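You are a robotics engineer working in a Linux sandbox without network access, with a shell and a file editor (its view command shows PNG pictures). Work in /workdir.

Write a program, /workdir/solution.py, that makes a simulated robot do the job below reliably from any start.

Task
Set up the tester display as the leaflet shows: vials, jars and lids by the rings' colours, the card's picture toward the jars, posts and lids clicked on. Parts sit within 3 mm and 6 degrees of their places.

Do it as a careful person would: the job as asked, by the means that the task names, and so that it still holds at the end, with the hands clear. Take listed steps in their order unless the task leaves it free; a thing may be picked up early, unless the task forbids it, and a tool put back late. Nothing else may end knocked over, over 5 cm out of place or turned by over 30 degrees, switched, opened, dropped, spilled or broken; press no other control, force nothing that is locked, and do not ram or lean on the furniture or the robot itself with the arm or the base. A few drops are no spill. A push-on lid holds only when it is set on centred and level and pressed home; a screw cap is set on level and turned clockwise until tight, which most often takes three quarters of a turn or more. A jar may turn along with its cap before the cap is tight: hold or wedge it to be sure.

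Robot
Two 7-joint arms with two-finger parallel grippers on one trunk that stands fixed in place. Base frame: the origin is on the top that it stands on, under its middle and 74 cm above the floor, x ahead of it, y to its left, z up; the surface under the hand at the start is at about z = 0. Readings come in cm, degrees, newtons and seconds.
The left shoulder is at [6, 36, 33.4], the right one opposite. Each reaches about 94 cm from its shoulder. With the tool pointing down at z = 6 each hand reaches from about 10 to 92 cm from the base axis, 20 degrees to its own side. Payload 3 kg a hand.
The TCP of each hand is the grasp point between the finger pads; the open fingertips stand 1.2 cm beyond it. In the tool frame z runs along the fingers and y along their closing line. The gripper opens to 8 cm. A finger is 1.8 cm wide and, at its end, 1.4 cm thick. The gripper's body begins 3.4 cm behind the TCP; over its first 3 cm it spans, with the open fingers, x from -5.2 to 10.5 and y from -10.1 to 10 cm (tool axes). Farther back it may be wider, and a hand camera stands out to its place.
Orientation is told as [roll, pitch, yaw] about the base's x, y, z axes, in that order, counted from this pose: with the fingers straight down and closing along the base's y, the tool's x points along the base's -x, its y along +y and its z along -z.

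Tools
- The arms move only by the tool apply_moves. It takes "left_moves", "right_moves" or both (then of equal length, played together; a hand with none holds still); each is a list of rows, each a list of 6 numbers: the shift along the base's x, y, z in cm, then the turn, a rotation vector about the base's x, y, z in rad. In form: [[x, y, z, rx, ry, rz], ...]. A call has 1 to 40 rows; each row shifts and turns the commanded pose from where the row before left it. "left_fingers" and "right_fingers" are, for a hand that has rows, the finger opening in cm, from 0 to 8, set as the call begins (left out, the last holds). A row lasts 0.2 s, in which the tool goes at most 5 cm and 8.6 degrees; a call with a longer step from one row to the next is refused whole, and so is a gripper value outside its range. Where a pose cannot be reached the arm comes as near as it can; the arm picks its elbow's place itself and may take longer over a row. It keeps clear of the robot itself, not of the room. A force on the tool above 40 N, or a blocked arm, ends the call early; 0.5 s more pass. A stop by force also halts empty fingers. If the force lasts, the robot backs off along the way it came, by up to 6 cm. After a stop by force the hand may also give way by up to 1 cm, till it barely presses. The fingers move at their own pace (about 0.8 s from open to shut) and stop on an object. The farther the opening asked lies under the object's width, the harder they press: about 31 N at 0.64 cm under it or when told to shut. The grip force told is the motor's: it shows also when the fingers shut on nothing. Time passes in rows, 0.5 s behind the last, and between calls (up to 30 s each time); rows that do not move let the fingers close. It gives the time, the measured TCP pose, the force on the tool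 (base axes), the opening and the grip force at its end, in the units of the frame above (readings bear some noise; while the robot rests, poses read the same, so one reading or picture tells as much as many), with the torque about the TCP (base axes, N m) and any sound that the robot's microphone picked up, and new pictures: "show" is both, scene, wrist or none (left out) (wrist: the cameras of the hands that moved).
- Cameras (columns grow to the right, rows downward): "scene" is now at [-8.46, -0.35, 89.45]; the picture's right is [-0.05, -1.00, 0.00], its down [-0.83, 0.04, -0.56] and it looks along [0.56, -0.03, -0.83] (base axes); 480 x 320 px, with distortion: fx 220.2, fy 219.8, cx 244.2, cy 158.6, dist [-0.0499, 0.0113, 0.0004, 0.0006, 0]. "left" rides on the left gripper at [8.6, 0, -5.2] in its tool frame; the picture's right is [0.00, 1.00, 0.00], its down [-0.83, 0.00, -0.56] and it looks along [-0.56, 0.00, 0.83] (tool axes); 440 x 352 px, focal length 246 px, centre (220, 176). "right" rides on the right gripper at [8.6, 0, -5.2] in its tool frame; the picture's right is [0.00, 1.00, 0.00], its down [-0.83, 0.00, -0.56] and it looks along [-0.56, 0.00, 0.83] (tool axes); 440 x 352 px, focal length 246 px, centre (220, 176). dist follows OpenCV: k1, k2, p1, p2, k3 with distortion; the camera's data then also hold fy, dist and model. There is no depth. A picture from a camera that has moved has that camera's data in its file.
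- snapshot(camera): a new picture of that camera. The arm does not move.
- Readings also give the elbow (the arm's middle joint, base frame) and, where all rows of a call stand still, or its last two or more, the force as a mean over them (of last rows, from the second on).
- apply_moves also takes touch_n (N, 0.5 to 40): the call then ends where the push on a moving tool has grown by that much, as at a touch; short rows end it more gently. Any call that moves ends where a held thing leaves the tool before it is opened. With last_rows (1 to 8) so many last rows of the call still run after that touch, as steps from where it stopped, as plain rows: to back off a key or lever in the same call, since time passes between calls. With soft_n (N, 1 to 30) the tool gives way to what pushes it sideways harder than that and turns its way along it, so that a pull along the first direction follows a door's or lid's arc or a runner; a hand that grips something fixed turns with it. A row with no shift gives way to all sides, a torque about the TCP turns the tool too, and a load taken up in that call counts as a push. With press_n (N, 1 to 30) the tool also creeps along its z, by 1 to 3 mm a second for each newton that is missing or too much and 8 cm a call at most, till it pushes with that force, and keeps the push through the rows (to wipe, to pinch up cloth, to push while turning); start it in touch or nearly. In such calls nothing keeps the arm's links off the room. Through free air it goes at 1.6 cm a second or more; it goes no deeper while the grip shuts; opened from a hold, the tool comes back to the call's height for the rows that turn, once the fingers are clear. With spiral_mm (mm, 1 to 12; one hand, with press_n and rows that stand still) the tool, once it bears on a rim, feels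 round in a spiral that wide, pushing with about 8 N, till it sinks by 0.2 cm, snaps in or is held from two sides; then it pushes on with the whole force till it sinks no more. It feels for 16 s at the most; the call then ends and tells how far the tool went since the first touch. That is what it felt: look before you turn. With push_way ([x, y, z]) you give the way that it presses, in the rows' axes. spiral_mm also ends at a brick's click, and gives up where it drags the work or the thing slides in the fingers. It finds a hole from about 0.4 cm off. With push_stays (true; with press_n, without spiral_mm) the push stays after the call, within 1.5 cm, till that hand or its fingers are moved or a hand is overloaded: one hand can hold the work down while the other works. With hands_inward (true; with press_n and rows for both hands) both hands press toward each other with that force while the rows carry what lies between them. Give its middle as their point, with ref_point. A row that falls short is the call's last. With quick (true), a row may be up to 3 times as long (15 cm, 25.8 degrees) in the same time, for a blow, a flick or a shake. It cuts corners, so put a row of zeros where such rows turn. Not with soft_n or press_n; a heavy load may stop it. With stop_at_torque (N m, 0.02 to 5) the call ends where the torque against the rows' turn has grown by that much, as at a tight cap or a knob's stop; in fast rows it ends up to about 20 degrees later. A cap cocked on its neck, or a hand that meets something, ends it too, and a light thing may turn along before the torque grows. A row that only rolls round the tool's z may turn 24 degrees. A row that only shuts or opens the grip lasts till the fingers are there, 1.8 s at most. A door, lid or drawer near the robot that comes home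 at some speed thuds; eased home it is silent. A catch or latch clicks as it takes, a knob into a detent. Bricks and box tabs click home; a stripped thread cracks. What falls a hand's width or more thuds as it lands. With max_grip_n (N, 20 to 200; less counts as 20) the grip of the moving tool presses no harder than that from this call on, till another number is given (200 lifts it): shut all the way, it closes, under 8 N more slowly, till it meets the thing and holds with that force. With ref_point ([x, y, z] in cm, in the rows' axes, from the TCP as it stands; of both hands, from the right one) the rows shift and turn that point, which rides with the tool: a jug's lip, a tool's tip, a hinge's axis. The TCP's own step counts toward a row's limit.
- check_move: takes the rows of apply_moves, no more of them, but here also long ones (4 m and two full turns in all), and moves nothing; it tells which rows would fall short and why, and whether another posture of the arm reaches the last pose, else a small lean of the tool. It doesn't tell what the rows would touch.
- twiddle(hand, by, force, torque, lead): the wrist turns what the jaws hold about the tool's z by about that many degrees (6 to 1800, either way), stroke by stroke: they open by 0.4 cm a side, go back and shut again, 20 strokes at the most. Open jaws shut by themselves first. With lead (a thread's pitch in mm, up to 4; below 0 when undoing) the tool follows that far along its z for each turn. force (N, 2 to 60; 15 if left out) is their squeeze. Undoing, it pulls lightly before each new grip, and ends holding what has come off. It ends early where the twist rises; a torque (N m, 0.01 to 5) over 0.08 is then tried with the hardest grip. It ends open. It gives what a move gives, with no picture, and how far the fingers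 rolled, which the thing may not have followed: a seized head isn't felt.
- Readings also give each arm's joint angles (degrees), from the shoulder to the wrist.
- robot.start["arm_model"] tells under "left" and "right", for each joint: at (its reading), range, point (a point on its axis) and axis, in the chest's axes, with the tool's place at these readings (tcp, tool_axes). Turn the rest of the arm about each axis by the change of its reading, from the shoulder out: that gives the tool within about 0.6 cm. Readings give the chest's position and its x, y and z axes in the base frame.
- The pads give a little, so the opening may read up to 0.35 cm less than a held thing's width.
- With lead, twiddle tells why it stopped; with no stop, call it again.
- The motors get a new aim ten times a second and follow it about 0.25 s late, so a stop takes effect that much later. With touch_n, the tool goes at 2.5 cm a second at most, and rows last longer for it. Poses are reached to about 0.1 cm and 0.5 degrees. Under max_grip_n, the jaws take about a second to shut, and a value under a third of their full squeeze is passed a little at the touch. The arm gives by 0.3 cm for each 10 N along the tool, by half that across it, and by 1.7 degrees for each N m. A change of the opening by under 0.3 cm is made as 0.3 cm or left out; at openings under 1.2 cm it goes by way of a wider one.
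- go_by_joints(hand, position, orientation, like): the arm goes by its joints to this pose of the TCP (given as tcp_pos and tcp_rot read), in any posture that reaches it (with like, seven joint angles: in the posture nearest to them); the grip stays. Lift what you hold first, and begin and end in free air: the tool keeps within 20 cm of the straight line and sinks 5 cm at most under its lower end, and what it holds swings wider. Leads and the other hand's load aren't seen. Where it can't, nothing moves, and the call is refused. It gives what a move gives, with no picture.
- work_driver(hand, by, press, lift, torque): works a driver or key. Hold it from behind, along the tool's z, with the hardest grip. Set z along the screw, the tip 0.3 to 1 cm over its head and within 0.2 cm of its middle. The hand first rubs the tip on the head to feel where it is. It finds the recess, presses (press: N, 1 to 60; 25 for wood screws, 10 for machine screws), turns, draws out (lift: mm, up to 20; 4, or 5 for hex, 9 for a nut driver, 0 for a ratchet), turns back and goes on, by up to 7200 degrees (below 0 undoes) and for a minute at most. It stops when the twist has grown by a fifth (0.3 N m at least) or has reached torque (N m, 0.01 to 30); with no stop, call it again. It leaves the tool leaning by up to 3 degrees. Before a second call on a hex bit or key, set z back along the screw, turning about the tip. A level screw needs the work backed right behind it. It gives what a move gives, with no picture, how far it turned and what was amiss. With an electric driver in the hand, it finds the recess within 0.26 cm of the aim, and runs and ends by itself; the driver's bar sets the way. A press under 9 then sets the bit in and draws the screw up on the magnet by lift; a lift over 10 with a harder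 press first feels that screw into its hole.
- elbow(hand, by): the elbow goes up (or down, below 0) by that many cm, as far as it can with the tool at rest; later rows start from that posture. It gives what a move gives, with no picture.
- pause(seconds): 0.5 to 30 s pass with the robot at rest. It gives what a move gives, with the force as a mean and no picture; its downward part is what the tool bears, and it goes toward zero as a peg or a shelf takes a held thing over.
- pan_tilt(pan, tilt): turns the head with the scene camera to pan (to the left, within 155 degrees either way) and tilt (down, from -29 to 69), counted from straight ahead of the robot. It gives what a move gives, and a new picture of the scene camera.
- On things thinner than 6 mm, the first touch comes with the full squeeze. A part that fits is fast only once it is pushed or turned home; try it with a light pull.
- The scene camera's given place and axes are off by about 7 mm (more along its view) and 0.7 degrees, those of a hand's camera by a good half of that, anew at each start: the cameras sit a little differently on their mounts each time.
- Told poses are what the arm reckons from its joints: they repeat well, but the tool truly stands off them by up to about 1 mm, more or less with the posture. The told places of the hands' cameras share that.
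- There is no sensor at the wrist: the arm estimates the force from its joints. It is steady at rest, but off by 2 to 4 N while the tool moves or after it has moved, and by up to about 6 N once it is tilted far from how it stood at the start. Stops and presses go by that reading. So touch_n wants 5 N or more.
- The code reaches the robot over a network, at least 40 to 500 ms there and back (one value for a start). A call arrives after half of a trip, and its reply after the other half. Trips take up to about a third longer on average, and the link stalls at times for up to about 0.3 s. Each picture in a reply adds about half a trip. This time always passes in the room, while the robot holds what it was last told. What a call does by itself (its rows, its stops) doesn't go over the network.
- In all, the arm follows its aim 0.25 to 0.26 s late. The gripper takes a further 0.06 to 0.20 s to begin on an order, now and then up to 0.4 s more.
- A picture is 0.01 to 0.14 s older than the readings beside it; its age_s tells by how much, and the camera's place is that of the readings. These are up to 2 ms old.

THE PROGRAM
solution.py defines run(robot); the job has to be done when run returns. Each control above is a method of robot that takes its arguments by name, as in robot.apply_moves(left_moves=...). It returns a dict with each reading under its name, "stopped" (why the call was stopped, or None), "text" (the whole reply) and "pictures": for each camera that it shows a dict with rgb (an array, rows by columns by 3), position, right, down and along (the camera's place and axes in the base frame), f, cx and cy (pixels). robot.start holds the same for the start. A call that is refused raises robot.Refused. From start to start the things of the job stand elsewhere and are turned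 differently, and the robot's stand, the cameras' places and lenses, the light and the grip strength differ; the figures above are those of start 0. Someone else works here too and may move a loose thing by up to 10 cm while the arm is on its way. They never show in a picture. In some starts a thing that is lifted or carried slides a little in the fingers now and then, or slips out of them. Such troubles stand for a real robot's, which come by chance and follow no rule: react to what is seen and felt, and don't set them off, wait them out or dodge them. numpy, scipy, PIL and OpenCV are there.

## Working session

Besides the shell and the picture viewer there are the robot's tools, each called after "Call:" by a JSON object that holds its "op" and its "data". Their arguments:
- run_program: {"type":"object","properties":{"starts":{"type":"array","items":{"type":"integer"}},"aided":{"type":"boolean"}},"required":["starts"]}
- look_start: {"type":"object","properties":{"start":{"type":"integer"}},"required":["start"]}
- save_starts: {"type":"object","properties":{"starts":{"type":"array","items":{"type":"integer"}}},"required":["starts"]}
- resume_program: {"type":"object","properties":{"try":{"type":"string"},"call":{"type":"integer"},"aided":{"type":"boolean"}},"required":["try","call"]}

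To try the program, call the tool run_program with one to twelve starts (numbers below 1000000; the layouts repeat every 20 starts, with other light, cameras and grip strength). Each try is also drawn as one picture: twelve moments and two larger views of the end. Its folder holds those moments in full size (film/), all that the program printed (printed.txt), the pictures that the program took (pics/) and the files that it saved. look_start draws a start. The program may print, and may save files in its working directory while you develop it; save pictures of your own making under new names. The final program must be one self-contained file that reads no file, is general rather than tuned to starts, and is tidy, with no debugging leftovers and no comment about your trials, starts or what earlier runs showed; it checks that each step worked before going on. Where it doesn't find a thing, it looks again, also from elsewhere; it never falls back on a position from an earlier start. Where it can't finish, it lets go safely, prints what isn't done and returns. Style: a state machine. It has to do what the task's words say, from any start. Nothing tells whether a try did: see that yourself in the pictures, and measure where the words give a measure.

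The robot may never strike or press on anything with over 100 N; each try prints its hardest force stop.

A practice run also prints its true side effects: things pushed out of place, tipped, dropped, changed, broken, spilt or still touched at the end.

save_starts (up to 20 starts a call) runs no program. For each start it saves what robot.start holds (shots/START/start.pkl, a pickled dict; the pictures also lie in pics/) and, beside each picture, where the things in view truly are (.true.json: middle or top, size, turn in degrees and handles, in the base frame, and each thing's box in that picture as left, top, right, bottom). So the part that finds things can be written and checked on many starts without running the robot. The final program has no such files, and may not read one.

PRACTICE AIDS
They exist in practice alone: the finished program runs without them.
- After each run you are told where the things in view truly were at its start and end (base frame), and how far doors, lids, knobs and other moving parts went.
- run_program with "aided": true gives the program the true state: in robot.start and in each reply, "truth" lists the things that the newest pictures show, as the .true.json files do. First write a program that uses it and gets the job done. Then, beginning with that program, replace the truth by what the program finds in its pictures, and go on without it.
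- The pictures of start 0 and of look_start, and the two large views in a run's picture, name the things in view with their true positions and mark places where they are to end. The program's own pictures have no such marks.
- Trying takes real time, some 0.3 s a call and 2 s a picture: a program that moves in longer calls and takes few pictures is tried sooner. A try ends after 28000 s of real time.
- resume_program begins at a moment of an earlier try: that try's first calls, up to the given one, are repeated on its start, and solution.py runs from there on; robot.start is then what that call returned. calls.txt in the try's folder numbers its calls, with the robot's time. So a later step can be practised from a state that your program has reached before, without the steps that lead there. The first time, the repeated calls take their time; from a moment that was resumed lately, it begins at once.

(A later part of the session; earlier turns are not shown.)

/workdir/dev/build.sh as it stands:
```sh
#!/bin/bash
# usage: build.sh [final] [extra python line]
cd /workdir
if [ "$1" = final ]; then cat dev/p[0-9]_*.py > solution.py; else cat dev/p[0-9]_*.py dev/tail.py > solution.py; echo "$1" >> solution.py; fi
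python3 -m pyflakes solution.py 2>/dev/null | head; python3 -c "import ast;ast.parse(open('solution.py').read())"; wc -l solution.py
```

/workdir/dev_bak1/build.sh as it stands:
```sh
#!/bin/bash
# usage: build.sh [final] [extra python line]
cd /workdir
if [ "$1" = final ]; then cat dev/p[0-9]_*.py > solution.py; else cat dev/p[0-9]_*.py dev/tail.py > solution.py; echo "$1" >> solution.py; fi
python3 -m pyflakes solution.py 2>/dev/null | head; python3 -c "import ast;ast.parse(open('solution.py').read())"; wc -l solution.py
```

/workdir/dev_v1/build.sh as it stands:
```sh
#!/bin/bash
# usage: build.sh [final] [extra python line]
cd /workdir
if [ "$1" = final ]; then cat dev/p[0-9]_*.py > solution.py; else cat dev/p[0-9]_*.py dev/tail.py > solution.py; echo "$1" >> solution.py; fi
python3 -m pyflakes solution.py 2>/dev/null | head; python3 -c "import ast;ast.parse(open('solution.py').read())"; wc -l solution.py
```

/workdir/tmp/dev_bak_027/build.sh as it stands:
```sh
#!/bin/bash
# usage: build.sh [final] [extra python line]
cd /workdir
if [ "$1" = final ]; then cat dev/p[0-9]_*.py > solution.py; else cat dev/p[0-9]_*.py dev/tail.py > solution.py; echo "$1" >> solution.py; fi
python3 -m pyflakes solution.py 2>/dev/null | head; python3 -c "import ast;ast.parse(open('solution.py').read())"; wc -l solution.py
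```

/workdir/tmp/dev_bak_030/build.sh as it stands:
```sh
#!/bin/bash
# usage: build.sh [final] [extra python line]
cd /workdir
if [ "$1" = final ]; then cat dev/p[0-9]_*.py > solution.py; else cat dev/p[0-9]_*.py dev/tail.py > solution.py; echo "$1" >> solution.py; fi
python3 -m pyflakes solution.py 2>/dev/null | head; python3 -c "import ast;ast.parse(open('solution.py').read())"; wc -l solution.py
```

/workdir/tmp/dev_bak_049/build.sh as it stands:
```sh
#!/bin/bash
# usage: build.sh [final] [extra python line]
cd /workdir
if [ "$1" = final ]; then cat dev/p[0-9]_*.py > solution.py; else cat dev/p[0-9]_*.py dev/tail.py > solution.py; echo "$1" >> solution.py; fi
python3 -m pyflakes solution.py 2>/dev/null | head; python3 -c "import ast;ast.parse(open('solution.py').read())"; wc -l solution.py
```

```bash
cd /workdir/dev; cat tail.py; cat p4_arm.py
```

```text
# ---- development instrumentation (not part of the final program)
import pickle as _pickle, time as _time, os as _os, traceback as _tb, sys as _sys
np.set_printoptions(precision=2, suppress=True, linewidth=220)
_LOG = open('log.txt', 'w'); _T0 = _time.time(); _REC = []; _PIC = [0]; _CALL = [0]; _SIMT = [0.0]
def _log(*a):
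    print(f'[{_CALL[0]:3d} {_SIMT[0]:5.0f}s r{_time.time()-_T0:4.0f}]', *a, file=_LOG, flush=True)
def _ps(p):
    return f'({p[0,3]:.2f},{p[1,3]:.2f},{p[2,3]:.2f}) y{yaw_of(p):.1f} t{tilt_of(p):.1f}'
class _Proxy:
    def __init__(s, r): s._r = r; s.start = r.start; s.Refused = r.Refused
    def __getattr__(s, name):
        f = getattr(s._r, name)
        def call(**k):
            rep = f(**k); _CALL[0] += 1
            if rep.get('t') is not None: _SIMT[0] = rep['t']
            h = k.get('hand') or ('left' if 'left_moves' in k else 'right' if 'right_moves' in k else None)
            if h:
                o = {a: b for a, b in k.items() if 'moves' not in a and a not in ('hand', 'position', 'orientation', 'like')}
                n = len(k.get(h + '_moves', []))
                _log('   ', name[:5], h[0], n, o or '', rep[h+'_tcp_pos'], rep[h+'_tcp_rot'], 'F', rep[h+'_wrist_force'], 'g', rep[h+'_finger_gap'], rep[h+'_finger_force'], 'J', [round(a) for a in rep[h+'_joint angles']], 'ez', rep[h+'_elbow'][2],
                     'STOP ' + str(rep['stopped']) if rep['stopped'] else '', 'HEARD ' + str(rep['heard']) if rep.get('heard') else '')
                if 'out of reach' in rep['text'] or 'spiral_mm' in k: _log('      TEXT', rep['text'][-400:].replace('\n', ' | '))
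            for c, p in (rep.get('pictures') or {}).items():
                _PIC[0] += 1; p['n'] = _PIC[0]; _log('    pic', _PIC[0], c)
            return rep
        return call
_view_init = View.__init__
def _vi(self, picture, gains, mount=None):
    _view_init(self, picture, gains, mount); self.n = picture.get('n'); self.gains = gains; self.mount = mount
View.__init__ = _vi
def _wrap(cls, name, after):
    f = getattr(cls, name)
    def g(self, *a, **k):
        r = f(self, *a, **k); after(self, r, *a, **k); return r
    g.__name__ = name; setattr(cls, name, g)
_JOB = [None]
def _rec(kind, view, thing, m):
    j = _JOB[0]
    _REC.append(dict(kind=kind, n=view.n, cam=j.arm.name if j.arm else None, gains=view.gains, mount=view.mount, thing=str(thing), pose=m.pose, q=m.quality, v=m.in_view, tool=j.arm.pose if j.arm else None, gap=j.arm.gap if j.arm else None, state=j.state_name,
                     target=thing is j.part, others=[(str(t), t.pose) for t in (j.world.plinth, *j.world.parts) if t.score and t is not thing]))
def _am(self, m, view, thing, *a, **k):
    _rec('match', view, thing, m)
    if thing is _JOB[0].part or thing.placed or thing is self.plinth or (m.in_view >= .4 and m.quality < .55):
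        _log('  match', view.n, thing, f'q{m.quality:.2f} v{m.in_view:.2f}', _ps(m.pose), 'd', twist_between(thing.pose, m.pose)[:3])
_wrap(World, 'match', _am)
def _af(self, m, view, thing, *a, **k):
    _rec('find', view, thing, m); _log('  find', view.n, thing, f'q{m.quality:.2f} v{m.in_view:.2f}', _ps(m.pose) if m.score else '')
_wrap(World, 'find', _af)
def _ao(self, r, m):
    j = _JOB[0]
    if j.arm and j.arm.held is self:
        f = np.kron(np.eye(2), j.arm.pose[:3, :3].T); sc = np.array([1, 1, 1, 57.3, 57.3, 57.3]); p0 = j.arm.pose @ j.arm.hold
        _log('  held', self, f'q{m.quality:.2f} v{m.in_view:.2f}', 'meas', f @ twist_between(p0, m.pose) * sc, 'sd', np.sqrt(np.diag(f @ m.covariance @ f.T)) * sc, 'used', f @ twist_between(p0, self.pose) * sc)
        class V: n = _PIC[0]; gains = j.arm.gains; mount = j.arm.mount
        _rec('held', V, self, m)
_wrap(Thing, 'observe', _ao)
_play = Arm.play
def _pl(self, rows, fingers=None, **o):
    aim = self.aim
    for row in rows: aim = nudged(aim, np.array(row))
    rep = _play(self, rows, fingers, **o)
    if not rep['stopped'] and 'press_n' not in o: _ERR.append((_CALL[0], self.name, _JOB[0].state_name, twist_between(aim, self.pose)))
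    return rep
Arm.play = _pl; _ERR = []
_calibrate = calibrate
def calibrate(views, shape, guesses):
    mount, pose = _calibrate(views, shape, guesses)
    ms = [fit(v, shape, v.pose @ inverse(v.told @ mount) @ pose, covariance_of((1, 1, 1, 1.5, 1.5, 3))) for v in views]
    _log('  calib', mount[:3, 3], np.degrees(Rotation.from_matrix(mount[:3, :3]).as_rotvec()), _ps(pose), [round(float(m.quality), 2) for m in ms], views[0].gains)
    for v, m in zip(views, ms): _log('     res', twist_between(m.pose, v.pose @ inverse(v.told @ mount) @ pose) * [1, 1, 1, 57.3, 57.3, 57.3])
    return mount, pose
_plan_transfer = plan_transfer
def plan_transfer(world, arms, thing, *a, **k):
    t = _time.time(); p = _plan_transfer(world, arms, thing, *a, **k)
    _log('  plan', thing, _ps(thing.pose), p and (p.arm.name, tuple(vars(p.grip).values()), round(heading_of(p.pick)), round(heading_of(p.place)), round(p.cost, 2)), f'{_time.time()-t:.1f}s')
    return p
_plan_detour = plan_detour
def plan_detour(world, arms, thing, spots):
    t = _time.time(); p = _plan_detour(world, arms, thing, spots)
    _log('  detour', thing, len(spots), 'spots', p is not None and _ps(p), f'{_time.time()-t:.1f}s'); return p
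_STATES = [n for n in 'survey_table calibrate_cameras measure_leaflet find_parts choose_part size_up approach grasp carry align insert press release verify recover put_back inspect_display finish set_aside find_stopover draw_back hand_over centre_card'.split() if hasattr(Job, n)]
class _Stop(BaseException): pass
def _state(name):
    f = getattr(Job, name)
    def g(self):
        self.state_name = name
        extra = f'h{self.part.pose[2,3]-self.part.seat_pose()[2,3]:.2f} off {(self.part.pose[:2,3]-self.part.seat_pose()[:2,3])}' if name in ('press', 'release', 'verify') or (name == 'recover' and self.arm and self.arm.held) else ''
        _log('==', name, self.part, extra)
        if name in ('choose_part', 'recover', 'carry', 'find_parts', 'measure_leaflet'):
            r = self.robot; self.robot = None
            for a in self.arms: a.robot = None
            _save(self, name)
            self.robot = r
            for a in self.arms: a.robot = r
        if _STOP(self, name): raise _Stop()
        try: return f(self)
        except Trouble as e:
            _log('!! TROUBLE', name, self.part, e); raise
    g.__name__ = name; setattr(Job, name, g)
class _P(_pickle.Pickler):
    def persistent_id(self, o):
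        if isinstance(o, type) and o.__name__ in globals() and globals()[o.__name__] is o: return o.__name__
        if isinstance(o, dict) and o and isinstance(next(iter(o.values())), Outline): return 'dict'
class _U(_pickle.Unpickler):
    def persistent_load(self, k): return {} if k == 'dict' else globals()[k]
def _save(job, name):
    if name != 'carry':
        with open(f'state_{_CALL[0]:04d}.pkl', 'wb') as f: _P(f).dump((job, name, _CALL[0], _PIC[0]))
for _n in _STATES: _state(_n)
_DROPS = {}; _RNG = np.random.default_rng()
_cross = Job.cross_over
def _ct(self, goal):
    first = self.state_name == 'carry' and self.stopover is None and not getattr(self.part, 'forced', False)
    if first: self.part.forced = True
    if first and self.part.kind in _DROPS and _RNG.random() < _DROPS[self.part.kind][2]:
        arm = self.arm
        height = max(arm.aim[2, 3], plan_route(arm, goal, self.world.bodies(arm.held)))
        path = arm.line(arm.aim, raised(arm.aim, height), 3.0) + arm.line(raised(arm.aim, height), raised(goal, height), 3.0)[1:]
        rows = [twist_between(*p) for p in zip(path, path[1:])]
        k = min(len(rows) - int(_RNG.integers(1, 3)), int(_RNG.integers(*_DROPS[self.part.kind][:2])))
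        if k: arm.play(rows[:k])
        arm.play(rows[k:k + 3], fingers=arm.gap + 1.0); arm.play(STILL, fingers=0)
        _log('FORCED DROP', self.part, k, len(rows))
        raise Trouble('practice drop')
    if first and _HIGH and self.part.kind == 'vial': goal = raised(goal, 22)
    if first and _FLIP and self.part.kind == 'jar':
        arm, part = self.arm, self.part
        arm.hold = arm.hold @ pose_of((0, 0, 3.08), turn('x', 180)); part.pose = arm.pose @ arm.hold
        self.stopover = self.origin[1]; self.locate_held = lambda v: None
        saved = TAKINGS['jar']; TAKINGS['jar'] = Grip(2.68, 3.74)
        try: nxt = self.hand_over()
        finally: TAKINGS['jar'] = saved; del self.locate_held
        _log('FLIP', nxt.__name__)
        if nxt.__name__ != 'carry':
            arm.hold = arm.hold @ pose_of((0, 0, 3.08), turn('x', 180)); part.pose = arm.pose @ arm.hold; self.stopover = None
            return _cross(self, goal)
        self.carry(); part.dropped, part.score = True, 0.0
        raise Trouble('practice flip')
    return _cross(self, goal)
_HIGH = _FLIP = False
Job.cross_over = _ct
_STOP = lambda job, name: False
_RESUME = None
def run(robot):
    r = _Proxy(robot)
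    try:
        if _RESUME:
            path = _RESUME if isinstance(_RESUME, str) else _RESUME[min(_RESUME, key=lambda t: abs(t - robot.start['t']))]
            job, name, _CALL[0], _ = _U(open(path, 'rb')).load(); job.robot = r
            for a in job.arms: a.robot = r
            job.arms[1].other, job.arms[0].other = job.arms
            for t in job.world.parts:
                mk = globals()[t.kind + '_shape']; t.shape = mk(t.colour) if t.colour else mk()
            job.world.plinth.shape = plinth_shape([p.colour for p in job.world.parts if p.kind == 'jar'])
            job.world.fixtures[:3] = [(s, p) for s, (_, p) in zip((SHOULDER, SHOULDER, NECK), job.world.fixtures)]
            job.survey_table = getattr(job, name)
        else:
            job = Job(r)
        _JOB[0] = job; job.run()
    except _Stop: print('stopped early')
    except Exception: _tb.print_exc(file=_LOG); _tb.print_exc(file=_sys.stdout)
    finally:
        j = _JOB[0]
        if j and j.world:
            for t in (j.world.plinth, *j.world.parts): _log('END', t, t.placed, round(t.score, 2), t.pose is not None and (t.middle, _ps(t.pose)))
        _pickle.dump(_REC, open('rec.pkl', 'wb')); _pickle.dump(_ERR, open('err.pkl', 'wb')); _LOG.flush()
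        print(f'calls {_CALL[0]} pics {_PIC[0]} sim {_SIMT[0]:.0f}s real {_time.time()-_T0:.0f}s')


# ------------------------------------------------------------------------------------- arms

FLYING_HEIGHT = 34.0                # above everything on the table
PARTS_HEIGHT = 19.0                 # above the parts and the display
STILL = np.zeros((1, 6))


class Trouble(Exception):
    """A step did not work out."""


def heading_of(tool):
    return float(np.degrees(np.arctan2(-tool[0, 1], tool[1, 1])))


def apart(tool, other):
    """How far two tool poses lie apart, a turn counting as it does 10 cm off its axis."""
    twist = twist_between(tool, other)
    return np.linalg.norm(twist[:3]) + 10 * np.linalg.norm(twist[3:])


def backed_off(tool, distance):
    return shifted(tool, -distance * tool[:3, 2])


class Arm:
    """One arm: its kinematics, its latest readings and its plain moves."""

    def __init__(self, robot, name):
        self.robot, self.name = robot, name
        model = robot.start["arm_model"][name]
        chest = pose_of(robot.start["chest position"], np.array(robot.start["chest axes"]).T)
        self.zero, self.limits = np.array(model["at"]), np.array(model["range"])
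        self.axes, self.points = unit(model["axis"]) @ chest[:3, :3].T, apply(chest, model["point"])
        self.tool = chest @ pose_of(model["tcp"], Rotation.from_matrix(np.array(model["tool_axes"]).T).as_matrix())
        self.shoulder = self.points[1]
        self.gains, self.mount = np.ones(3), np.eye(4)
        self.other = None
        self.held = self.hold = None        # the thing in the fingers, and its pose in the tool's frame
        self.parked = self.heard_click = False
        self.read(robot.start)
        self.aim = self.pose                # the commanded pose, which the tool follows within a dead band

    def read(self, reply):
        def reading(key):
            return np.array(reply[f"{self.name}_{key}"], float)

        self.pose = pose_of(reading("tcp_pos"), turn("xyz", reading("tcp_rot")) @ TOOL_DOWN)
        self.joints, self.gap = reading("joint angles"), float(reading("finger_gap"))
        self.heard_click |= any(sound in str(reply.get("heard")) for sound in ("snap", "click"))
        if self.held:
            self.held.pose = self.pose @ self.hold
        return reply

    def forward(self, joints):
        """The tool's pose at these joint angles, and each joint's axis and a point on it."""
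        moved, axes, points = np.eye(4), [], []
        for axis, point, angle in zip(self.axes, self.points, np.radians(joints - self.zero)):
            axes.append(moved[:3, :3] @ axis)
            points.append(apply(moved, point))
            spin = cv2.Rodrigues(axis * angle)[0]
            moved = moved @ pose_of(point - spin @ point, spin)
        return moved @ self.tool, np.array(axes), np.array(points)

    def bearing_of(self, tool):
        wrist = apply(tool, (0, 0, -20)) - self.shoulder
        return float(np.degrees(np.arctan2(wrist[1], wrist[0])))

    def solve(self, goal):
        """The joint angles that reach a tool pose with the elbow up, or None."""
        joints = np.array([self.bearing_of(goal) * self.axes[0, 2], 15, 0, 115, 0, 55, 0])
        joints[6] = (heading_of(goal) - heading_of(self.forward(joints)[0])) * np.sign(self.axes[6, 2])
        moving = [0, 1, 3, 4, 5, 6]
        for _ in range(20):
            tool, axes, points = self.forward(joints)
            error = twist_between(tool, goal) * [1, 1, 1, 30, 30, 30]
            if np.abs(error).max() < 0.1:
                joints[6] = wrap(joints[6] - self.limits[6].mean()) + self.limits[6].mean()
                return joints if self.leeway(joints) > 0 else None
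            jacobian = np.hstack([np.cross(axes, tool[:3, 3] - points), 30 * axes])[moving].T
            step = np.linalg.solve(jacobian.T @ jacobian + np.eye(6), jacobian.T @ error)
            joints[moving] += np.degrees(step) / max(1.0, np.abs(step).max() / 0.5)
        return None

    def leeway(self, joints):
        """By how many degrees a posture stays off the joints' limits, the stretched arm and the overturned wrist."""
        return min((joints - self.limits[:, 0]).min() - 3, (self.limits[:, 1] - joints).min() - 3,
                   joints[3] - 35, 122 - abs(joints[4]))

    def swing(self, start, goal):
        """The change of heading from the tool's present pose to a goal that keeps the wrist in range."""
        change, joints = wrap(heading_of(goal) - heading_of(start)), self.solve(goal)
        if joints is None:
            return change
        likely = self.bearing_of(goal) - self.bearing_of(start) + (joints[6] - self.joints[6]) * np.sign(self.axes[6, 2])
        return likely + wrap(change - likely)

    def line(self, start, goal, step=4.0, angle=8.0):
        """Tool poses from `start` to `goal`, at most `step` cm and `angle` degrees apart."""
        swing = self.swing(start, goal)
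        rest = twist_between(start, pose_of(goal[:3, 3], turn("z", -swing) @ goal[:3, :3]))
        count = int(max(np.linalg.norm(rest[:3]) / step, (abs(swing) + np.degrees(np.linalg.norm(rest[3:]))) / angle)) + 1
        return [nudged(nudged(start, share * rest), [0, 0, 0, 0, 0, share * np.radians(swing)])
                for share in np.linspace(0, 1, count + 1)]

    def play(self, rows, fingers=None, **options):
        if fingers is not None:
            options[f"{self.name}_fingers"] = float(np.clip(fingers, 0, 8))
        self.parked = False
        for first in range(0, len(rows), 40):
            batch = np.array(rows[first:first + 40])
            reply = self.read(self.robot.apply_moves(**{f"{self.name}_moves": batch.tolist()}, **options))
            for row in batch:
                self.aim = nudged(self.aim, row)
            if reply["stopped"] or "press_n" in options or self.miss(self.aim) > 0.5:
                self.aim = self.pose
                break
        return reply

    def steer(self, goal, step=4.0, **options):
        poses = self.line(self.aim, goal, step)
        return self.play([twist_between(*pair) for pair in zip(poses, poses[1:])], **options)

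    def miss(self, goal):
        return apart(self.pose, goal)

    def glide(self, goal, step=4.0, **options):
        """Goes straight to a pose through free air."""
        for _ in range(2):
            reply = self.steer(goal, step, **options)
            if reply["stopped"]:
                raise Trouble(f"the {self.name} hand was stopped: {reply['stopped']}")
            if self.miss(goal) < 0.5:
                return
        raise Trouble(f"the {self.name} hand does not reach its goal")

    def rise(self, height, step=4.0):
        """Goes up to a height, straight for as long as it is among the parts."""
        if self.pose[2, 3] < height - 0.5:
            goal = self.within_reach(self.aim, height)
            if self.pose[2, 3] < PARTS_HEIGHT < height and self.miss(raised(goal, self.pose[2, 3])) > 1.0:
                self.glide(self.within_reach(self.aim, PARTS_HEIGHT), step)
            self.glide(goal, step)

    def within_reach(self, tool, height):
        """The tool pose at another height, drawn off the other shoulder and into the arm's range if need be."""
        away = (tool[:3, 3] - self.shoulder * [1, -1, 1]) * [1, 1, 0]
        tool = shifted(raised(tool, height), (height > PARTS_HEIGHT) * max(0.0, 28 - np.linalg.norm(away)) * unit(away))
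        outward = (tool[:3, 3] - self.shoulder) * [1, 1, 0]
        poses = [shifted(tool, share * (55 * unit(outward) - outward)) for share in np.linspace(0, 0.6, 7)]
        return next((pose for pose in poses if self.solve(pose) is not None), tool)

    def go_by_joints(self, goal, joints):
        orientation = Rotation.from_matrix(goal[:3, :3] @ TOOL_DOWN).as_euler("xyz", degrees=True)
        self.read(self.robot.go_by_joints(hand=self.name, position=goal[:3, 3].tolist(),
                                          orientation=orientation.tolist(), like=joints.tolist()))
        self.aim, self.parked = goal if self.miss(goal) < 0.5 else self.pose, False

    def fly(self, goal):
        """Takes the empty hand over everything to above a goal, and the elbow up; a refused swing goes in two."""
        self.rise(FLYING_HEIGHT)
        for spin in np.radians([0, 15, -15]):       # the wrist's range ends a little differently up there
            above = self.within_reach(nudged(goal, [0, 0, 0, 0, 0, spin]), max(FLYING_HEIGHT, goal[2, 3]))
            joints = self.solve(above)
            if joints is not None:
                break
        else:
            raise Trouble(f"the {self.name} hand has no posture for its goal")
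        try:
            self.go_by_joints(above, joints)
        except self.robot.Refused:
            halfway = (self.joints + joints) / 2
            self.go_by_joints(self.within_reach(self.forward(halfway)[0], FLYING_HEIGHT + 4), halfway)
            self.glide(above)

    def park(self):
        """Swings the arm out to its own side."""
        if not self.parked:
            bearing = 35 * np.sign(self.shoulder[1])
            place = self.shoulder * [1, 1, 0] + turn("z", bearing) @ [44, 0, 42]
            self.fly(pose_of(place, tool_axes(bearing)))
            self.parked = True

    def open_to(self, opening):
        for _ in range(3):      # a stop by force halts the fingers
            if not self.play(STILL, fingers=opening)["stopped"]:
                break

    def shut_on(self, width):
        """Shuts the fingers; tells whether they press on something of that width."""
        reply = self.play(STILL, fingers=0)
        return not reply["stopped"] and reply[f"{self.name}_finger_force"] > 8 and abs(self.gap - width) < min(0.45, width / 2)

    def touch_down(self, goal, newtons=7.0, step=0.25):
        """Goes toward a pose until it touches something; tells whether it did."""
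        return bool(self.steer(goal, step, touch_n=newtons)["stopped"])

    def lower(self, goal):
        """Goes down to a pose through air that should be free, ready to stop at a touch."""
        self.glide(goal, step=0.5, touch_n=15)

    def press(self, newtons, seconds, **options):
        """Keeps up a downward push of that strength."""
        self.play(STILL.repeat(round(5 * seconds), axis=0), press_n=newtons, push_way=[0, 0, -1], **options)

    def picture(self):
        return self.robot.snapshot(camera=self.name)["pictures"][self.name]

    def view(self, picture=None):
        view = View(picture or self.picture(), self.gains, self.mount)
        view.blockers = [(fingers_shape(self.gap), self.pose)]
        return view
```

```bash
cd /workdir/dev; ./build.sh "GRIPS['card'] = GRIPS['card'][2:]; _STOP = lambda job, name: job.part is not None and job.part.kind == 'vial'"
```

```text
2414 solution.py
```

Call:
{"op": "run_program", "data": {"starts": [149,158,139,101]}}

```text
start 149: the program ran to its end; ended at 318 s after 170 calls; force stops 1, the hardest at 40 N; side effects: none; picture: runs/066_start149/film.png
truly, at the start (base frame, cm): display plinth middle [51.3, 8.3, 1.3], turned 87.0 degrees; display riser middle [44.5, -22.5, 2.6], turned -71.0 degrees; header card middle [36.2, -22.5, 4.8], turned 90.0 degrees; pink serum vial middle [57.0, -19.3, 3.8], turned -134.0 degrees; pink cream jar middle [64.1, 26.1, 1.9], turned -37.0 degrees; teal serum vial middle [59.1, -39.0, 1.1], turned 3.0 degrees; teal cream jar middle [59.0, 37.7, 2.2], turned 90.0 degrees; orange serum vial middle [61.8, -14.9, 3.8], turned -94.0 degrees; orange cream jar middle [53.1, 26.9, 2.2], turned 50.0 degrees; purple serum vial middle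 [65.5, -26.2, 3.2], turned 147.0 degrees; purple cream jar middle [52.0, 37.7, 2.2], turned 90.0 degrees; card post middle [41.0, 45.5, 4.6], turned 90.0 degrees; card post middle [52.0, 45.5, 4.6], turned 90.0 degrees; pink jar lid middle [38.0, 37.7, 1.3], turned 90.0 degrees; teal jar lid middle [38.0, 30.5, 1.3], turned 90.0 degrees; orange jar lid middle [45.1, 35.6, 1.3], turned -13.0 degrees
truly, at the end (base frame, cm): display plinth middle [51.4, 8.4, 1.3], turned 87.0 degrees; display riser middle [50.0, 8.4, 3.4], turned 87.0 degrees; header card middle [44.3, 8.8, 11.8], turned 87.0 degrees; pink serum vial middle [57.0, -19.3, 3.8], turned -134.0 degrees; teal serum vial middle [59.1, -39.0, 1.1], turned 3.0 degrees; teal cream jar middle [59.0, 37.7, 2.2], turned 90.0 degrees; orange serum vial middle [61.8, -14.9, 3.8], turned -94.0 degrees; orange cream jar middle [53.1, 26.9, 2.2], turned 50.0 degrees; purple serum vial middle [65.5, -26.2, 3.2], turned 147.0 degrees; purple cream jar middle [52.0, 37.7, 2.2], turned 90.0 degrees; card post middle [44.6, 15.7, 5.4], turned 87.0 degrees; card post middle [43.9, 1.8, 5.4], turned 87.0 degrees; pink jar lid middle [38.0, 37.7, 1.3], turned 90.0 degrees; teal jar lid middle [38.0, 30.5, 1.3], turned 90.0 degrees; orange jar lid middle [45.1, 35.6, 1.3], turned -12.0 degrees; purple jar lid middle [45.0, 27.8, 1.3], turned -123.0 degrees
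post: set
post: set
riser: set
card: set
stopped early
calls 170 pics 40 sim 318s real 364s

start 158: the program ran to its end; ended at 339 s after 165 calls; force stops 0; side effects: none; picture: runs/066_start158/film.png
truly, at the start (base frame, cm): display plinth middle [47.1, 5.9, 1.3], turned -48.0 degrees; display riser middle [58.6, -18.2, 2.6], turned 111.0 degrees; header card middle [55.7, -32.7, 4.8], turned 135.0 degrees; pink serum vial middle [70.0, -14.6, 3.8], turned 102.0 degrees; pink cream jar middle [34.8, 23.2, 2.2], turned 122.0 degrees; teal serum vial middle [83.1, -19.6, 3.2], turned 59.0 degrees; teal cream jar middle [33.8, 34.6, 1.6], turned -66.0 degrees; orange serum vial middle [64.8, -10.3, 3.8], turned 155.0 degrees; orange cream jar middle [29.3, 15.9, 2.2], turned 135.0 degrees; purple serum vial middle [81.0, -14.7, 3.2], turned 34.0 degrees; purple cream jar middle [22.4, 20.7, 2.2], turned 40.0 degrees; card post middle [11.0, 18.7, 4.6], turned 135.0 degrees; card post middle [18.7, 26.5, 4.6], turned 135.0 degrees; pink jar lid middle [14.4, 11.1, 1.3], turned 135.0 degrees; teal jar lid middle [19.4, 6.0, 1.3], turned 135.0 degrees; orange jar lid middle [19.3, 16.1, 1.3], turned 135.0 degrees
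truly, at the end (base frame, cm): display plinth middle [47.1, 5.9, 1.3], turned -48.0 degrees; display riser middle [48.2, 6.8, 3.4], turned 132.0 degrees; header card middle [52.3, 10.7, 11.8], turned -48.0 degrees; pink serum vial middle [70.0, -14.6, 3.8], turned 102.0 degrees; pink cream jar middle [34.8, 23.2, 2.2], turned 122.0 degrees; teal serum vial middle [83.1, -19.6, 3.2], turned 59.0 degrees; teal cream jar middle [33.8, 34.6, 1.6], turned -66.0 degrees; orange serum vial middle [64.8, -10.3, 3.8], turned 155.0 degrees; orange cream jar middle [29.3, 15.9, 2.2], turned 135.0 degrees; purple serum vial middle [81.0, -14.7, 3.2], turned 34.0 degrees; purple cream jar middle [22.4, 20.7, 2.2], turned 40.0 degrees; card post middle [57.1, 5.5, 5.4], turned 132.0 degrees; card post middle [47.6, 15.8, 5.4], turned 132.0 degrees; pink jar lid middle [14.4, 11.1, 1.3], turned 135.0 degrees; teal jar lid middle [19.4, 6.0, 1.3], turned 135.0 degrees; orange jar lid middle [19.3, 16.1, 1.3], turned 135.0 degrees
post: set
post: set
riser: set
card: set
stopped early
calls 165 pics 38 sim 338s real 413s

start 139: the program ran to its end; ended at 383 s after 176 calls; force stops 0; side effects: none; picture: runs/066_start139/film.png
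truly, at the start (base frame, cm): display plinth middle [53.3, -7.2, 1.3], turned 154.0 degrees; display riser middle [47.1, -33.7, 2.6], turned 104.0 degrees; header card middle [36.2, -37.5, 4.8], turned 90.0 degrees; pink serum vial middle [61.1, -34.6, 3.8], turned -166.0 degrees; pink cream jar middle [68.8, 17.3, 1.6], turned 66.0 degrees; teal serum vial middle [66.8, -50.2, 1.1], turned -95.0 degrees; teal cream jar middle [61.1, 22.9, 2.2], turned -18.0 degrees; orange serum vial middle [62.4, -30.1, 3.8], turned -5.0 degrees; orange cream jar middle [52.0, 15.5, 2.2], turned 90.0 degrees; purple serum vial middle [60.1, -42.0, 3.8], turned 133.0 degrees; purple cream jar middle [52.0, 22.7, 2.2], turned 90.0 degrees; card post middle [41.0, 30.5, 4.6], turned 90.0 degrees; card post middle [52.0, 30.5, 4.6], turned 90.0 degrees; pink jar lid middle [38.0, 22.7, 1.3], turned 90.0 degrees; teal jar lid middle [38.0, 15.5, 1.3], turned 90.0 degrees; orange jar lid middle [45.0, 22.7, 1.3], turned 90.0 degrees
truly, at the end (base frame, cm): display plinth middle [53.4, -7.2, 1.3], turned 155.0 degrees; display riser middle [52.8, -8.4, 3.4], turned -25.0 degrees; header card middle [50.3, -13.6, 11.8], turned 155.0 degrees; pink serum vial middle [61.1, -34.6, 3.8], turned -165.0 degrees; pink cream jar middle [68.8, 17.3, 1.6], turned 66.0 degrees; teal serum vial middle [66.8, -50.2, 1.1], turned -95.0 degrees; teal cream jar middle [61.1, 22.9, 2.2], turned -19.0 degrees; orange serum vial middle [62.4, -30.1, 3.8], turned -5.0 degrees; orange cream jar middle [52.0, 15.5, 2.2], turned 90.0 degrees; purple serum vial middle [60.1, -42.0, 3.8], turned 133.0 degrees; purple cream jar middle [52.0, 22.7, 2.2], turned 90.0 degrees; card post middle [44.0, -10.6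, 5.4], turned 155.0 degrees; card post middle [56.6, -16.6, 5.4], turned -25.0 degrees; pink jar lid middle [38.0, 22.7, 1.3], turned 90.0 degrees; teal jar lid middle [38.0, 15.5, 1.3], turned 90.0 degrees; orange jar lid middle [45.0, 22.7, 1.3], turned 90.0 degrees
post: set
post: set
riser: set
card: set
stopped early
calls 176 pics 41 sim 382s real 423s

start 101: the program ran to its end; ended at 309 s after 168 calls; force stops 0; side effects: none; picture: runs/066_start101/film.png
truly, at the start (base frame, cm): display plinth middle [53.6, -4.3, 1.3], turned 157.0 degrees; display riser middle [47.6, -29.9, 2.6], turned 122.0 degrees; header card middle [36.2, -32.5, 4.8], turned 90.0 degrees; pink serum vial middle [58.0, -29.7, 3.8], turned 90.0 degrees; pink cream jar middle [59.0, 20.5, 2.2], turned 90.0 degrees; teal serum vial middle [66.0, -40.9, 3.2], turned -92.0 degrees; teal cream jar middle [67.0, 18.6, 1.6], turned 165.0 degrees; orange serum vial middle [66.5, -23.7, 3.2], turned 60.0 degrees; orange cream jar middle [52.0, 20.5, 2.2], turned 90.0 degrees; purple serum vial middle [67.0, -35.9, 3.2], turned 108.0 degrees; purple cream jar middle [52.0, 27.7, 2.2], turned 90.0 degrees; card post middle [41.0, 35.5, 4.6], turned 90.0 degrees; card post middle [52.0, 35.5, 4.6], turned 90.0 degrees; pink jar lid middle [38.0, 27.7, 1.3], turned 90.0 degrees; teal jar lid middle [38.0, 20.5, 1.3], turned 90.0 degrees; orange jar lid middle [44.0, 25.9, 1.3], turned -104.0 degrees
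truly, at the end (base frame, cm): display plinth middle [53.6, -4.3, 1.3], turned 157.0 degrees; display riser middle [53.1, -5.5, 3.4], turned 157.0 degrees; header card middle [50.7, -10.8, 11.8], turned 157.0 degrees; pink serum vial middle [58.0, -29.7, 3.8], turned 90.0 degrees; pink cream jar middle [59.0, 20.5, 2.2], turned 90.0 degrees; teal serum vial middle [66.0, -40.9, 3.2], turned -92.0 degrees; teal cream jar middle [67.0, 18.6, 1.6], turned 165.0 degrees; orange serum vial middle [66.5, -23.7, 3.2], turned 60.0 degrees; orange cream jar middle [52.0, 20.5, 2.2], turned 90.0 degrees; purple serum vial middle [67.0, -35.9, 3.2], turned 108.0 degrees; purple cream jar middle [52.0, 27.7, 2.2], turned 90.0 degrees; card post middle [57.2, -13.6, 5.4], turned 157.0 degrees; card post middle [44.4, -8.0, 5.4], turned 157.0 degrees; pink jar lid middle [38.0, 27.7, 1.3], turned 90.0 degrees; teal jar lid middle [38.0, 20.5, 1.3], turned 90.0 degrees; orange jar lid middle [44.0, 25.9, 1.3], turned -104.0 degrees
post: set
post: set
riser: set
card: set
stopped early
calls 168 pics 40 sim 309s real 351s
```

```bash
cd /workdir; grep -n "STOP" runs/066_start149/log.txt | cut -c1-330; grep -n "plan card\|TROUBLE\|== measure" runs/066_start*/log.txt | cut -c1-220
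```

```text
175:[ 83   163s r 167]     apply l 7 {'touch_n': 7.0} [43.94, 1.83, 7.53] [0.2, 0.1, -92.8] F [-1.0, 1.7, 1.0] g 1.82 45.0 J [23, 22, 18, 134, -16, 25, -39] ez 59.7 STOP stopped in row 7 (left hand): the force on the tool changed by as much as was asked; the commanded pose now lies on the row's line, as far along as the tool got
219:[107   200s r 214]     apply l 7 {'touch_n': 7.0} [44.63, 15.73, 7.47] [-0.3, 0.2, -92.6] F [-2.4, 1.7, -0.3] g 1.82 45.2 J [11, 14, 15, 149, -11, 19, -57] ez 62.22 STOP stopped in row 7 (left hand): the force on the tool changed by as much as was asked; the commanded pose now lies on the row's line, as far along as the tool
224:[111   206s r 224]     apply l 6 {'press_n': 27, 'push_way': [0, 0, -1]} [44.63, 15.7, 7.35] [-0.2, 0.2, -92.6] F [-6.3, 1.3, 2.3] g 1.82 44.9 J [11, 14, 14, 149, -12, 18, -56] ez 62.11 STOP stopped in row 3 (left hand): the force on the tool passed its limit at 40 N (the readings are from after the stop); the commanded pose
277:[140   271s r 306]     apply l 7 {'touch_n': 7.0} [50.16, 11.36, 5.79] [0.0, 0.0, -3.0] F [-2.2, 3.3, 4.4] g 2.97 45.0 J [52, 25, -20, 135, 22, 23, 11] ez 58.81 STOP stopped in row 7 (left hand): the force on the tool changed by as much as was asked; the commanded pose now lies on the row's line, as far along as the tool got
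320:[164   310s r 353]     apply l 10 {'touch_n': 7.0} [44.16, 4.78, 14.87] [-0.2, 0.1, -92.9] F [-0.8, 1.9, 2.2] g 0.4 44.7 J [42, 8, -3, 139, 1, 33, -54] ez 63.4 STOP stopped in row 10 (left hand): the force on the tool changed by as much as was asked; the commanded pose now lies on the row's line, as far along as the tool got
runs/066_start101/log.txt:50:[ 37    72s r  67] == measure_leaflet None 
runs/066_start101/log.txt:270:[140   262s r 297]   plan card (36.02,-32.49,0.60) y90.0 t0.1 ('left', (7.2, 0.4, 4.0, 180, 0.0, 0.0, 2.0, 0.0), -90, -23, np.float64(2.94)) 0.1s
runs/066_start101/log.txt:279:[145   274s r 306]   plan card (36.17,-32.55,0.62) y90.2 t0.1 ('left', (7.2, 0.4, 4.0, 180, 0.0, 0.0, 2.0, 0.0), -90, -23, np.float64(2.94)) 0.1s
runs/066_start101/log.txt:285:[149   281s r 311]   plan card (36.17,-32.55,0.62) y90.2 t0.1 ('left', (7.2, 0.4, 4.0, 180, 0.0, 0.0, 2.0, 0.0), -90, -23, np.float64(2.94)) 0.0s
runs/066_start139/log.txt:50:[ 37    84s r  74] == measure_leaflet None 
runs/066_start139/log.txt:280:[148   327s r 360]   plan card (36.20,-37.53,0.66) y90.2 t0.2 ('left', (7.2, 0.4, 4.0, 180, 0.0, 0.0, 2.0, 0.0), -90, -25, np.float64(2.97)) 0.1s
runs/066_start139/log.txt:288:[152   335s r 366]   plan card (36.17,-37.52,0.63) y90.0 t0.3 ('left', (7.2, 0.4, 4.0, 180, 0.0, 0.0, 2.0, 0.0), -90, -25, np.float64(2.97)) 0.1s
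runs/066_start139/log.txt:295:[157   349s r 375]   plan card (36.17,-37.52,0.63) y90.0 t0.3 ('left', (7.2, 0.4, 4.0, 180, 0.0, 0.0, 2.0, 0.0), -90, -25, np.float64(2.97)) 0.1s
runs/066_start149/log.txt:50:[ 37    72s r  66] == measure_leaflet None 
runs/066_start149/log.txt:286:[143   274s r 310]   plan card (36.16,-22.51,0.64) y90.0 t0.1 ('left', (7.2, 0.4, -4.0, 180, 0.0, 0.0, 2.0, 0.0), -90, -93, np.float64(2.81)) 0.0s
runs/066_start149/log.txt:294:[147   283s r 317]   plan card (36.19,-22.48,0.61) y89.9 t0.2 ('left', (7.2, 0.4, -4.0, 180, 0.0, 0.0, 2.0, 0.0), -90, -93, np.float64(2.81)) 0.0s
runs/066_start149/log.txt:300:[151   289s r 322]   plan card (36.19,-22.48,0.61) y89.9 t0.2 ('left', (7.2, 0.4, -4.0, 180, 0.0, 0.0, 2.0, 0.0), -90, -93, np.float64(2.81)) 0.0s
runs/066_start158/log.txt:50:[ 37    73s r  71] == measure_leaflet None 
runs/066_start158/log.txt:260:[137   288s r 354]   plan card (55.64,-32.77,0.61) y-44.9 t0.1 ('right', (7.2, 0.4, -4.0, 180, 0.0, 0.0, 2.0, 0.0), 135, 132, np.float64(2.7)) 0.0s
runs/066_start158/log.txt:268:[141   295s r 361]   plan card (55.68,-32.64,0.65) y134.9 t0.1 ('right', (7.2, 0.4, -4.0, 180, 0.0, 0.0, 2.0, 0.0), -45, 132, np.float64(2.89)) 0.0s
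runs/066_start158/log.txt:274:[145   302s r 367]   plan card (55.68,-32.64,0.65) y134.9 t0.1 ('right', (7.2, 0.4, -4.0, 180, 0.0, 0.0, 2.0, 0.0), -45, 132, np.float64(2.89)) 0.0s
```

```bash
cd /workdir; sed -n 219,232p runs/066_start149/log.txt | cut -c1-520
```

```text
[107   200s r 214]     apply l 7 {'touch_n': 7.0} [44.63, 15.73, 7.47] [-0.3, 0.2, -92.6] F [-2.4, 1.7, -0.3] g 1.82 45.2 J [11, 14, 15, 149, -11, 19, -57] ez 62.22 STOP stopped in row 7 (left hand): the force on the tool changed by as much as was asked; the commanded pose now lies on the row's line, as far along as the tool got 
[107   200s r 214] == press post h0.11 off [-0.02  0.01]
[108   202s r 217]     apply l 6 {'press_n': 11, 'push_way': [0, 0, -1]} [44.67, 15.71, 7.45] [-0.5, 0.1, -92.6] F [-6.9, 0.4, 10.9] g 1.82 44.9 J [11, 14, 15, 148, -11, 19, -57] ez 62.1  
[109   203s r 220]     apply l 6 {'press_n': 17, 'push_way': [0, 0, -1]} [44.69, 15.68, 7.44] [-0.5, 0.3, -92.6] F [-8.0, 2.7, 16.7] g 1.82 44.7 J [11, 14, 15, 148, -11, 19, -57] ez 62.1  
[110   205s r 223]     apply l 6 {'press_n': 22, 'push_way': [0, 0, -1]} [44.72, 15.68, 7.42] [-0.6, 0.2, -92.7] F [-9.2, 1.7, 21.6] g 1.82 44.6 J [11, 14, 15, 148, -11, 19, -57] ez 62.1  
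[111   206s r 224]     apply l 6 {'press_n': 27, 'push_way': [0, 0, -1]} [44.63, 15.7, 7.35] [-0.2, 0.2, -92.6] F [-6.3, 1.3, 2.3] g 1.82 44.9 J [11, 14, 14, 149, -12, 18, -56] ez 62.11 STOP stopped in row 3 (left hand): the force on the tool passed its limit at 40 N (the readings are from after the stop); the commanded pose is now the measured one HEARD snap
[112   208s r 227]     apply l 4 {'press_n': 2, 'push_way': [0, 0, -1]} [44.63, 15.7, 7.35] [-0.2, 0.2, -92.6] F [-4.5, 0.9, 2.5] g 1.82 44.9 J [11, 14, 14, 149, -12, 18, -56] ez 62.11  
[112   208s r 227] == release post h-0.01 off [-0.01 -0.02]
[113   209s r 228]     apply l 1 {'left_fingers': 4.4} [44.65, 15.7, 7.27] [-0.2, 0.2, -92.6] F [-1.8, -0.2, 0.1] g 4.39 0.1 J [11, 14, 14, 148, -12, 18, -56] ez 61.98  
[114   210s r 229]     apply l 5  [44.64, 15.73, 16.32] [-0.2, 0.1, -92.6] F [-1.9, 1.1, -1.2] g 4.39 0.1 J [8, -2, 19, 149, 1, 32, -66] ez 65.18  
[114   210s r 229] == verify post h-0.09 off [ 0.01 -0.02]
[115   210s r 229]     pic 27 left
[115   210s r 230]   match 27 plinth q0.92 v0.82 (51.38,8.43,0.02) y87.1 t0.1 d [ 0.04  0.07 -0.04]
[115   210s r 230]   match 27 post q0.83 v1.00 (44.62,15.75,1.39) y-92.4 t0.2 d [-0.02 -0.03 -0.05]
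```

```bash
cd /workdir/dev; ./build.sh final; cd ..; awk 'length>130{print FILENAME": "FNR": "length}' solution.py; grep -n "_log\|open(\|pickle\|truth\|TODO\|print(" solution.py; head -40 solution.py; mkdir -p tmp/dev067; cp dev/p[0-9]_*.py tmp/dev067/; cp solution.py tmp/final_067.py; cat tmp/chk055.py | cut -c1-200 | tail -40
```

```text
2244 solution.py
1683:                print(f"{state.__name__} ({self.part or 'table'}): {trouble}")
2150:                print(f"{part}: set")
2240:        print(f"Not done: {', '.join(undone)}" if undone else "The display is set up.")
"""Sets up the tester display in the leaflet's order: posts, riser, card, vials, jars, lids.

Lengths are in cm and angles in degrees. A pose is a 4 x 4 matrix in the base frame. A part's
own frame has its origin in the middle of its underside, z up and x along its length.
"""
from copy import copy
from dataclasses import dataclass
from functools import cache, cached_property
from itertools import product

import cv2
import numpy as np
from scipy.optimize import least_squares, linear_sum_assignment
from scipy.spatial.transform import Rotation

# ------------------------------------------------------------------------------------ poses

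UP = np.array([0.0, 0.0, 1.0])
TOOL_DOWN = np.diag([-1.0, 1.0, -1.0])


def turn(axis, degrees):
    return Rotation.from_euler(axis, degrees, degrees=True).as_matrix()


def pose_of(position=(0, 0, 0), axes=None):
    pose = np.eye(4)
    pose[:3, 3] = position
    if axes is not None:
        pose[:3, :3] = axes
    return pose


def upright(x, y, z, yaw=0.0):
    return pose_of((x, y, z), turn("z", yaw))


def inverse(pose):
    axes = pose[:3, :3].T
    return pose_of(-axes @ pose[:3, 3], axes)
import numpy as np
# plinth, riser, card, posts(x,y,yaw), vials(p,t,o,pu), jars or lids(p,t,o,pu)
D={
136:((51.2,-2.7,170),(51,-4.1,170),(50,-9.7,170),[(56.8,-10.9,170),(43.1,-8.5,-10)],[(59.6,-5.5),(53.9,-4.6),(48.1,-3.5),(42.4,-2.6)],[(60.7,1.2),(54.9,2.2),(49.3,3.2),(43.6,4.2)]),
137:((55.1,8.2,-8),(55.4,9.6,-8),(56.3,15.2,-8),[(63.1,14.3,-8),(49.2,16.3,172)],[(46.7,10.8),(52.5,10),(58.2,9.1),(64,8.2)],[(45.7,4.1),(51.5,3.2),(57.2,2.3),(63,1.5)]),
138:((47.1,5.9,-48),(48.1,6.8,132),(52.3,10.7,-48),[(57,5.5,133),(47.6,15.9,133)],[(42.3,13.2),(46.2,8.9),(50.1,4.6),(53.9,.3)],[(37.1,8.7),(41.1,4.3),(45,.1),(48.9,-4.2)]),
139:((53.3,-7.2,155),(52.8,-8.5,-26),(50.3,-13.6,155),[(44,-10.6,155),(56.6,-16.6,-26)],[(60.7,-12.3),(55.4,-9.8),(50.2,-7.2),(45,-4.7)],[(63.6,-6),(58.2,-3.5),(53.1,-1),(47.9,1.5)]),
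140:((55.2,-2.2,-70),(56.5,-1.7,110),(61.9,.2,-70),[(59.5,6.8,110),(64.3,-6.3,-70)],[(53.5,6.6),(55.5,1),(57.4,-4.4),(59.3,-9.9)],[(47.1,4.1),(49.1,-1.3),(51.1,-6.9),(53.1,-12.2)]),
141:((53.6,-4.3,157),(53.1,-5.6,157),(50.8,-10.9,157),[(44.4,-8.1,157),(57.3,-13.6,157)],[(61.2,-9),(55.8,-6.7),(50.5,-4.4),(45.1,-2.1)],[(63.8,-2.6),(58.4,-.4),(53.1,1.8),(47.8,4.1)]),
142:((51.3,3.3,-107),(52.6,2.9,-107),(58.1,1.2,-107),[(60.1,8,73),(56.1,-5.4,73)],[(55,11.2),(53.4,5.7),(51.7,.1),(50,-5.4)],[(48.6,13.2),(46.8,7.7),(45.3,2.1),(43.6,-3.5)]),
144:((54.3,-6.2,170),(54.1,-7.6,-10),(52.9,-13.2,170),[(59.9,-14.4,-10),(46.2,-12,169)],[(62.6,-9.1),(57,-8.1),(51.2,-7),(45.5,-6)],[(63.9,-2.4),(58.1,-1.3),(52.3,-.3),(46.7,.7)]),
145:((49.4,10.5,176),(49.3,9.1,176),(48.9,3.4,176),[(41.9,3.9,176),(55.8,2.9,-4)],[(58,8.5),(52.2,9),(46.4,9.4),(40.6,9.8)],[(58.4,15.3),(52.6,15.8),(46.9,16.1),(41.1,16.5)]),
146:((55.4,9,165),(55,7.6,-15),(53.7,2.1,165),[(46.8,3.9,165),(60.4,.3,165)],[(63.5,5.5),(57.8,7),(52.3,8.4),(46.6,9.9)],[(65.2,12),(59.6,13.5),(54,15),(48.3,16.5)]),
147:((52.7,0,-167),(53,-1.3,13),(54.4,-6.9,-167),[(47.5,-8.5,13),(61.1,-5.3,13)],[(61.5,.7),(55.8,-.6),(50.2,-1.9),(44.6,-3.4)],[(60,7.3),(54.2,6),(48.6,4.7),(43,3.3)])}
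C=(-8.7,-2.9,2.9,8.7)
for s,(P,R,K,posts,V,J) in D.items():
    a=np.radians(P[2]); M=np.array([[np.cos(a),-np.sin(a)],[np.sin(a),np.cos(a)]]); loc=lambda p:M.T@(np.array(p[:2])-P[:2])
    e=lambda p,q:np.linalg.norm(loc(p)-q)
    half=lambda p:abs((p[2]-P[2]+90)%180-90)
    print(s,'riser %.2f card %.2f (turn %.1f) posts %.2f vials %.2f jars %.2f  other turns %.0f'%(e(R,(0,1.4)),e(K,(0,7.1)),(K[2]-P[2]+180)%360-180,max(min(e(p,(x,7.1)) for x in(-7,7)) for p in posts)
```

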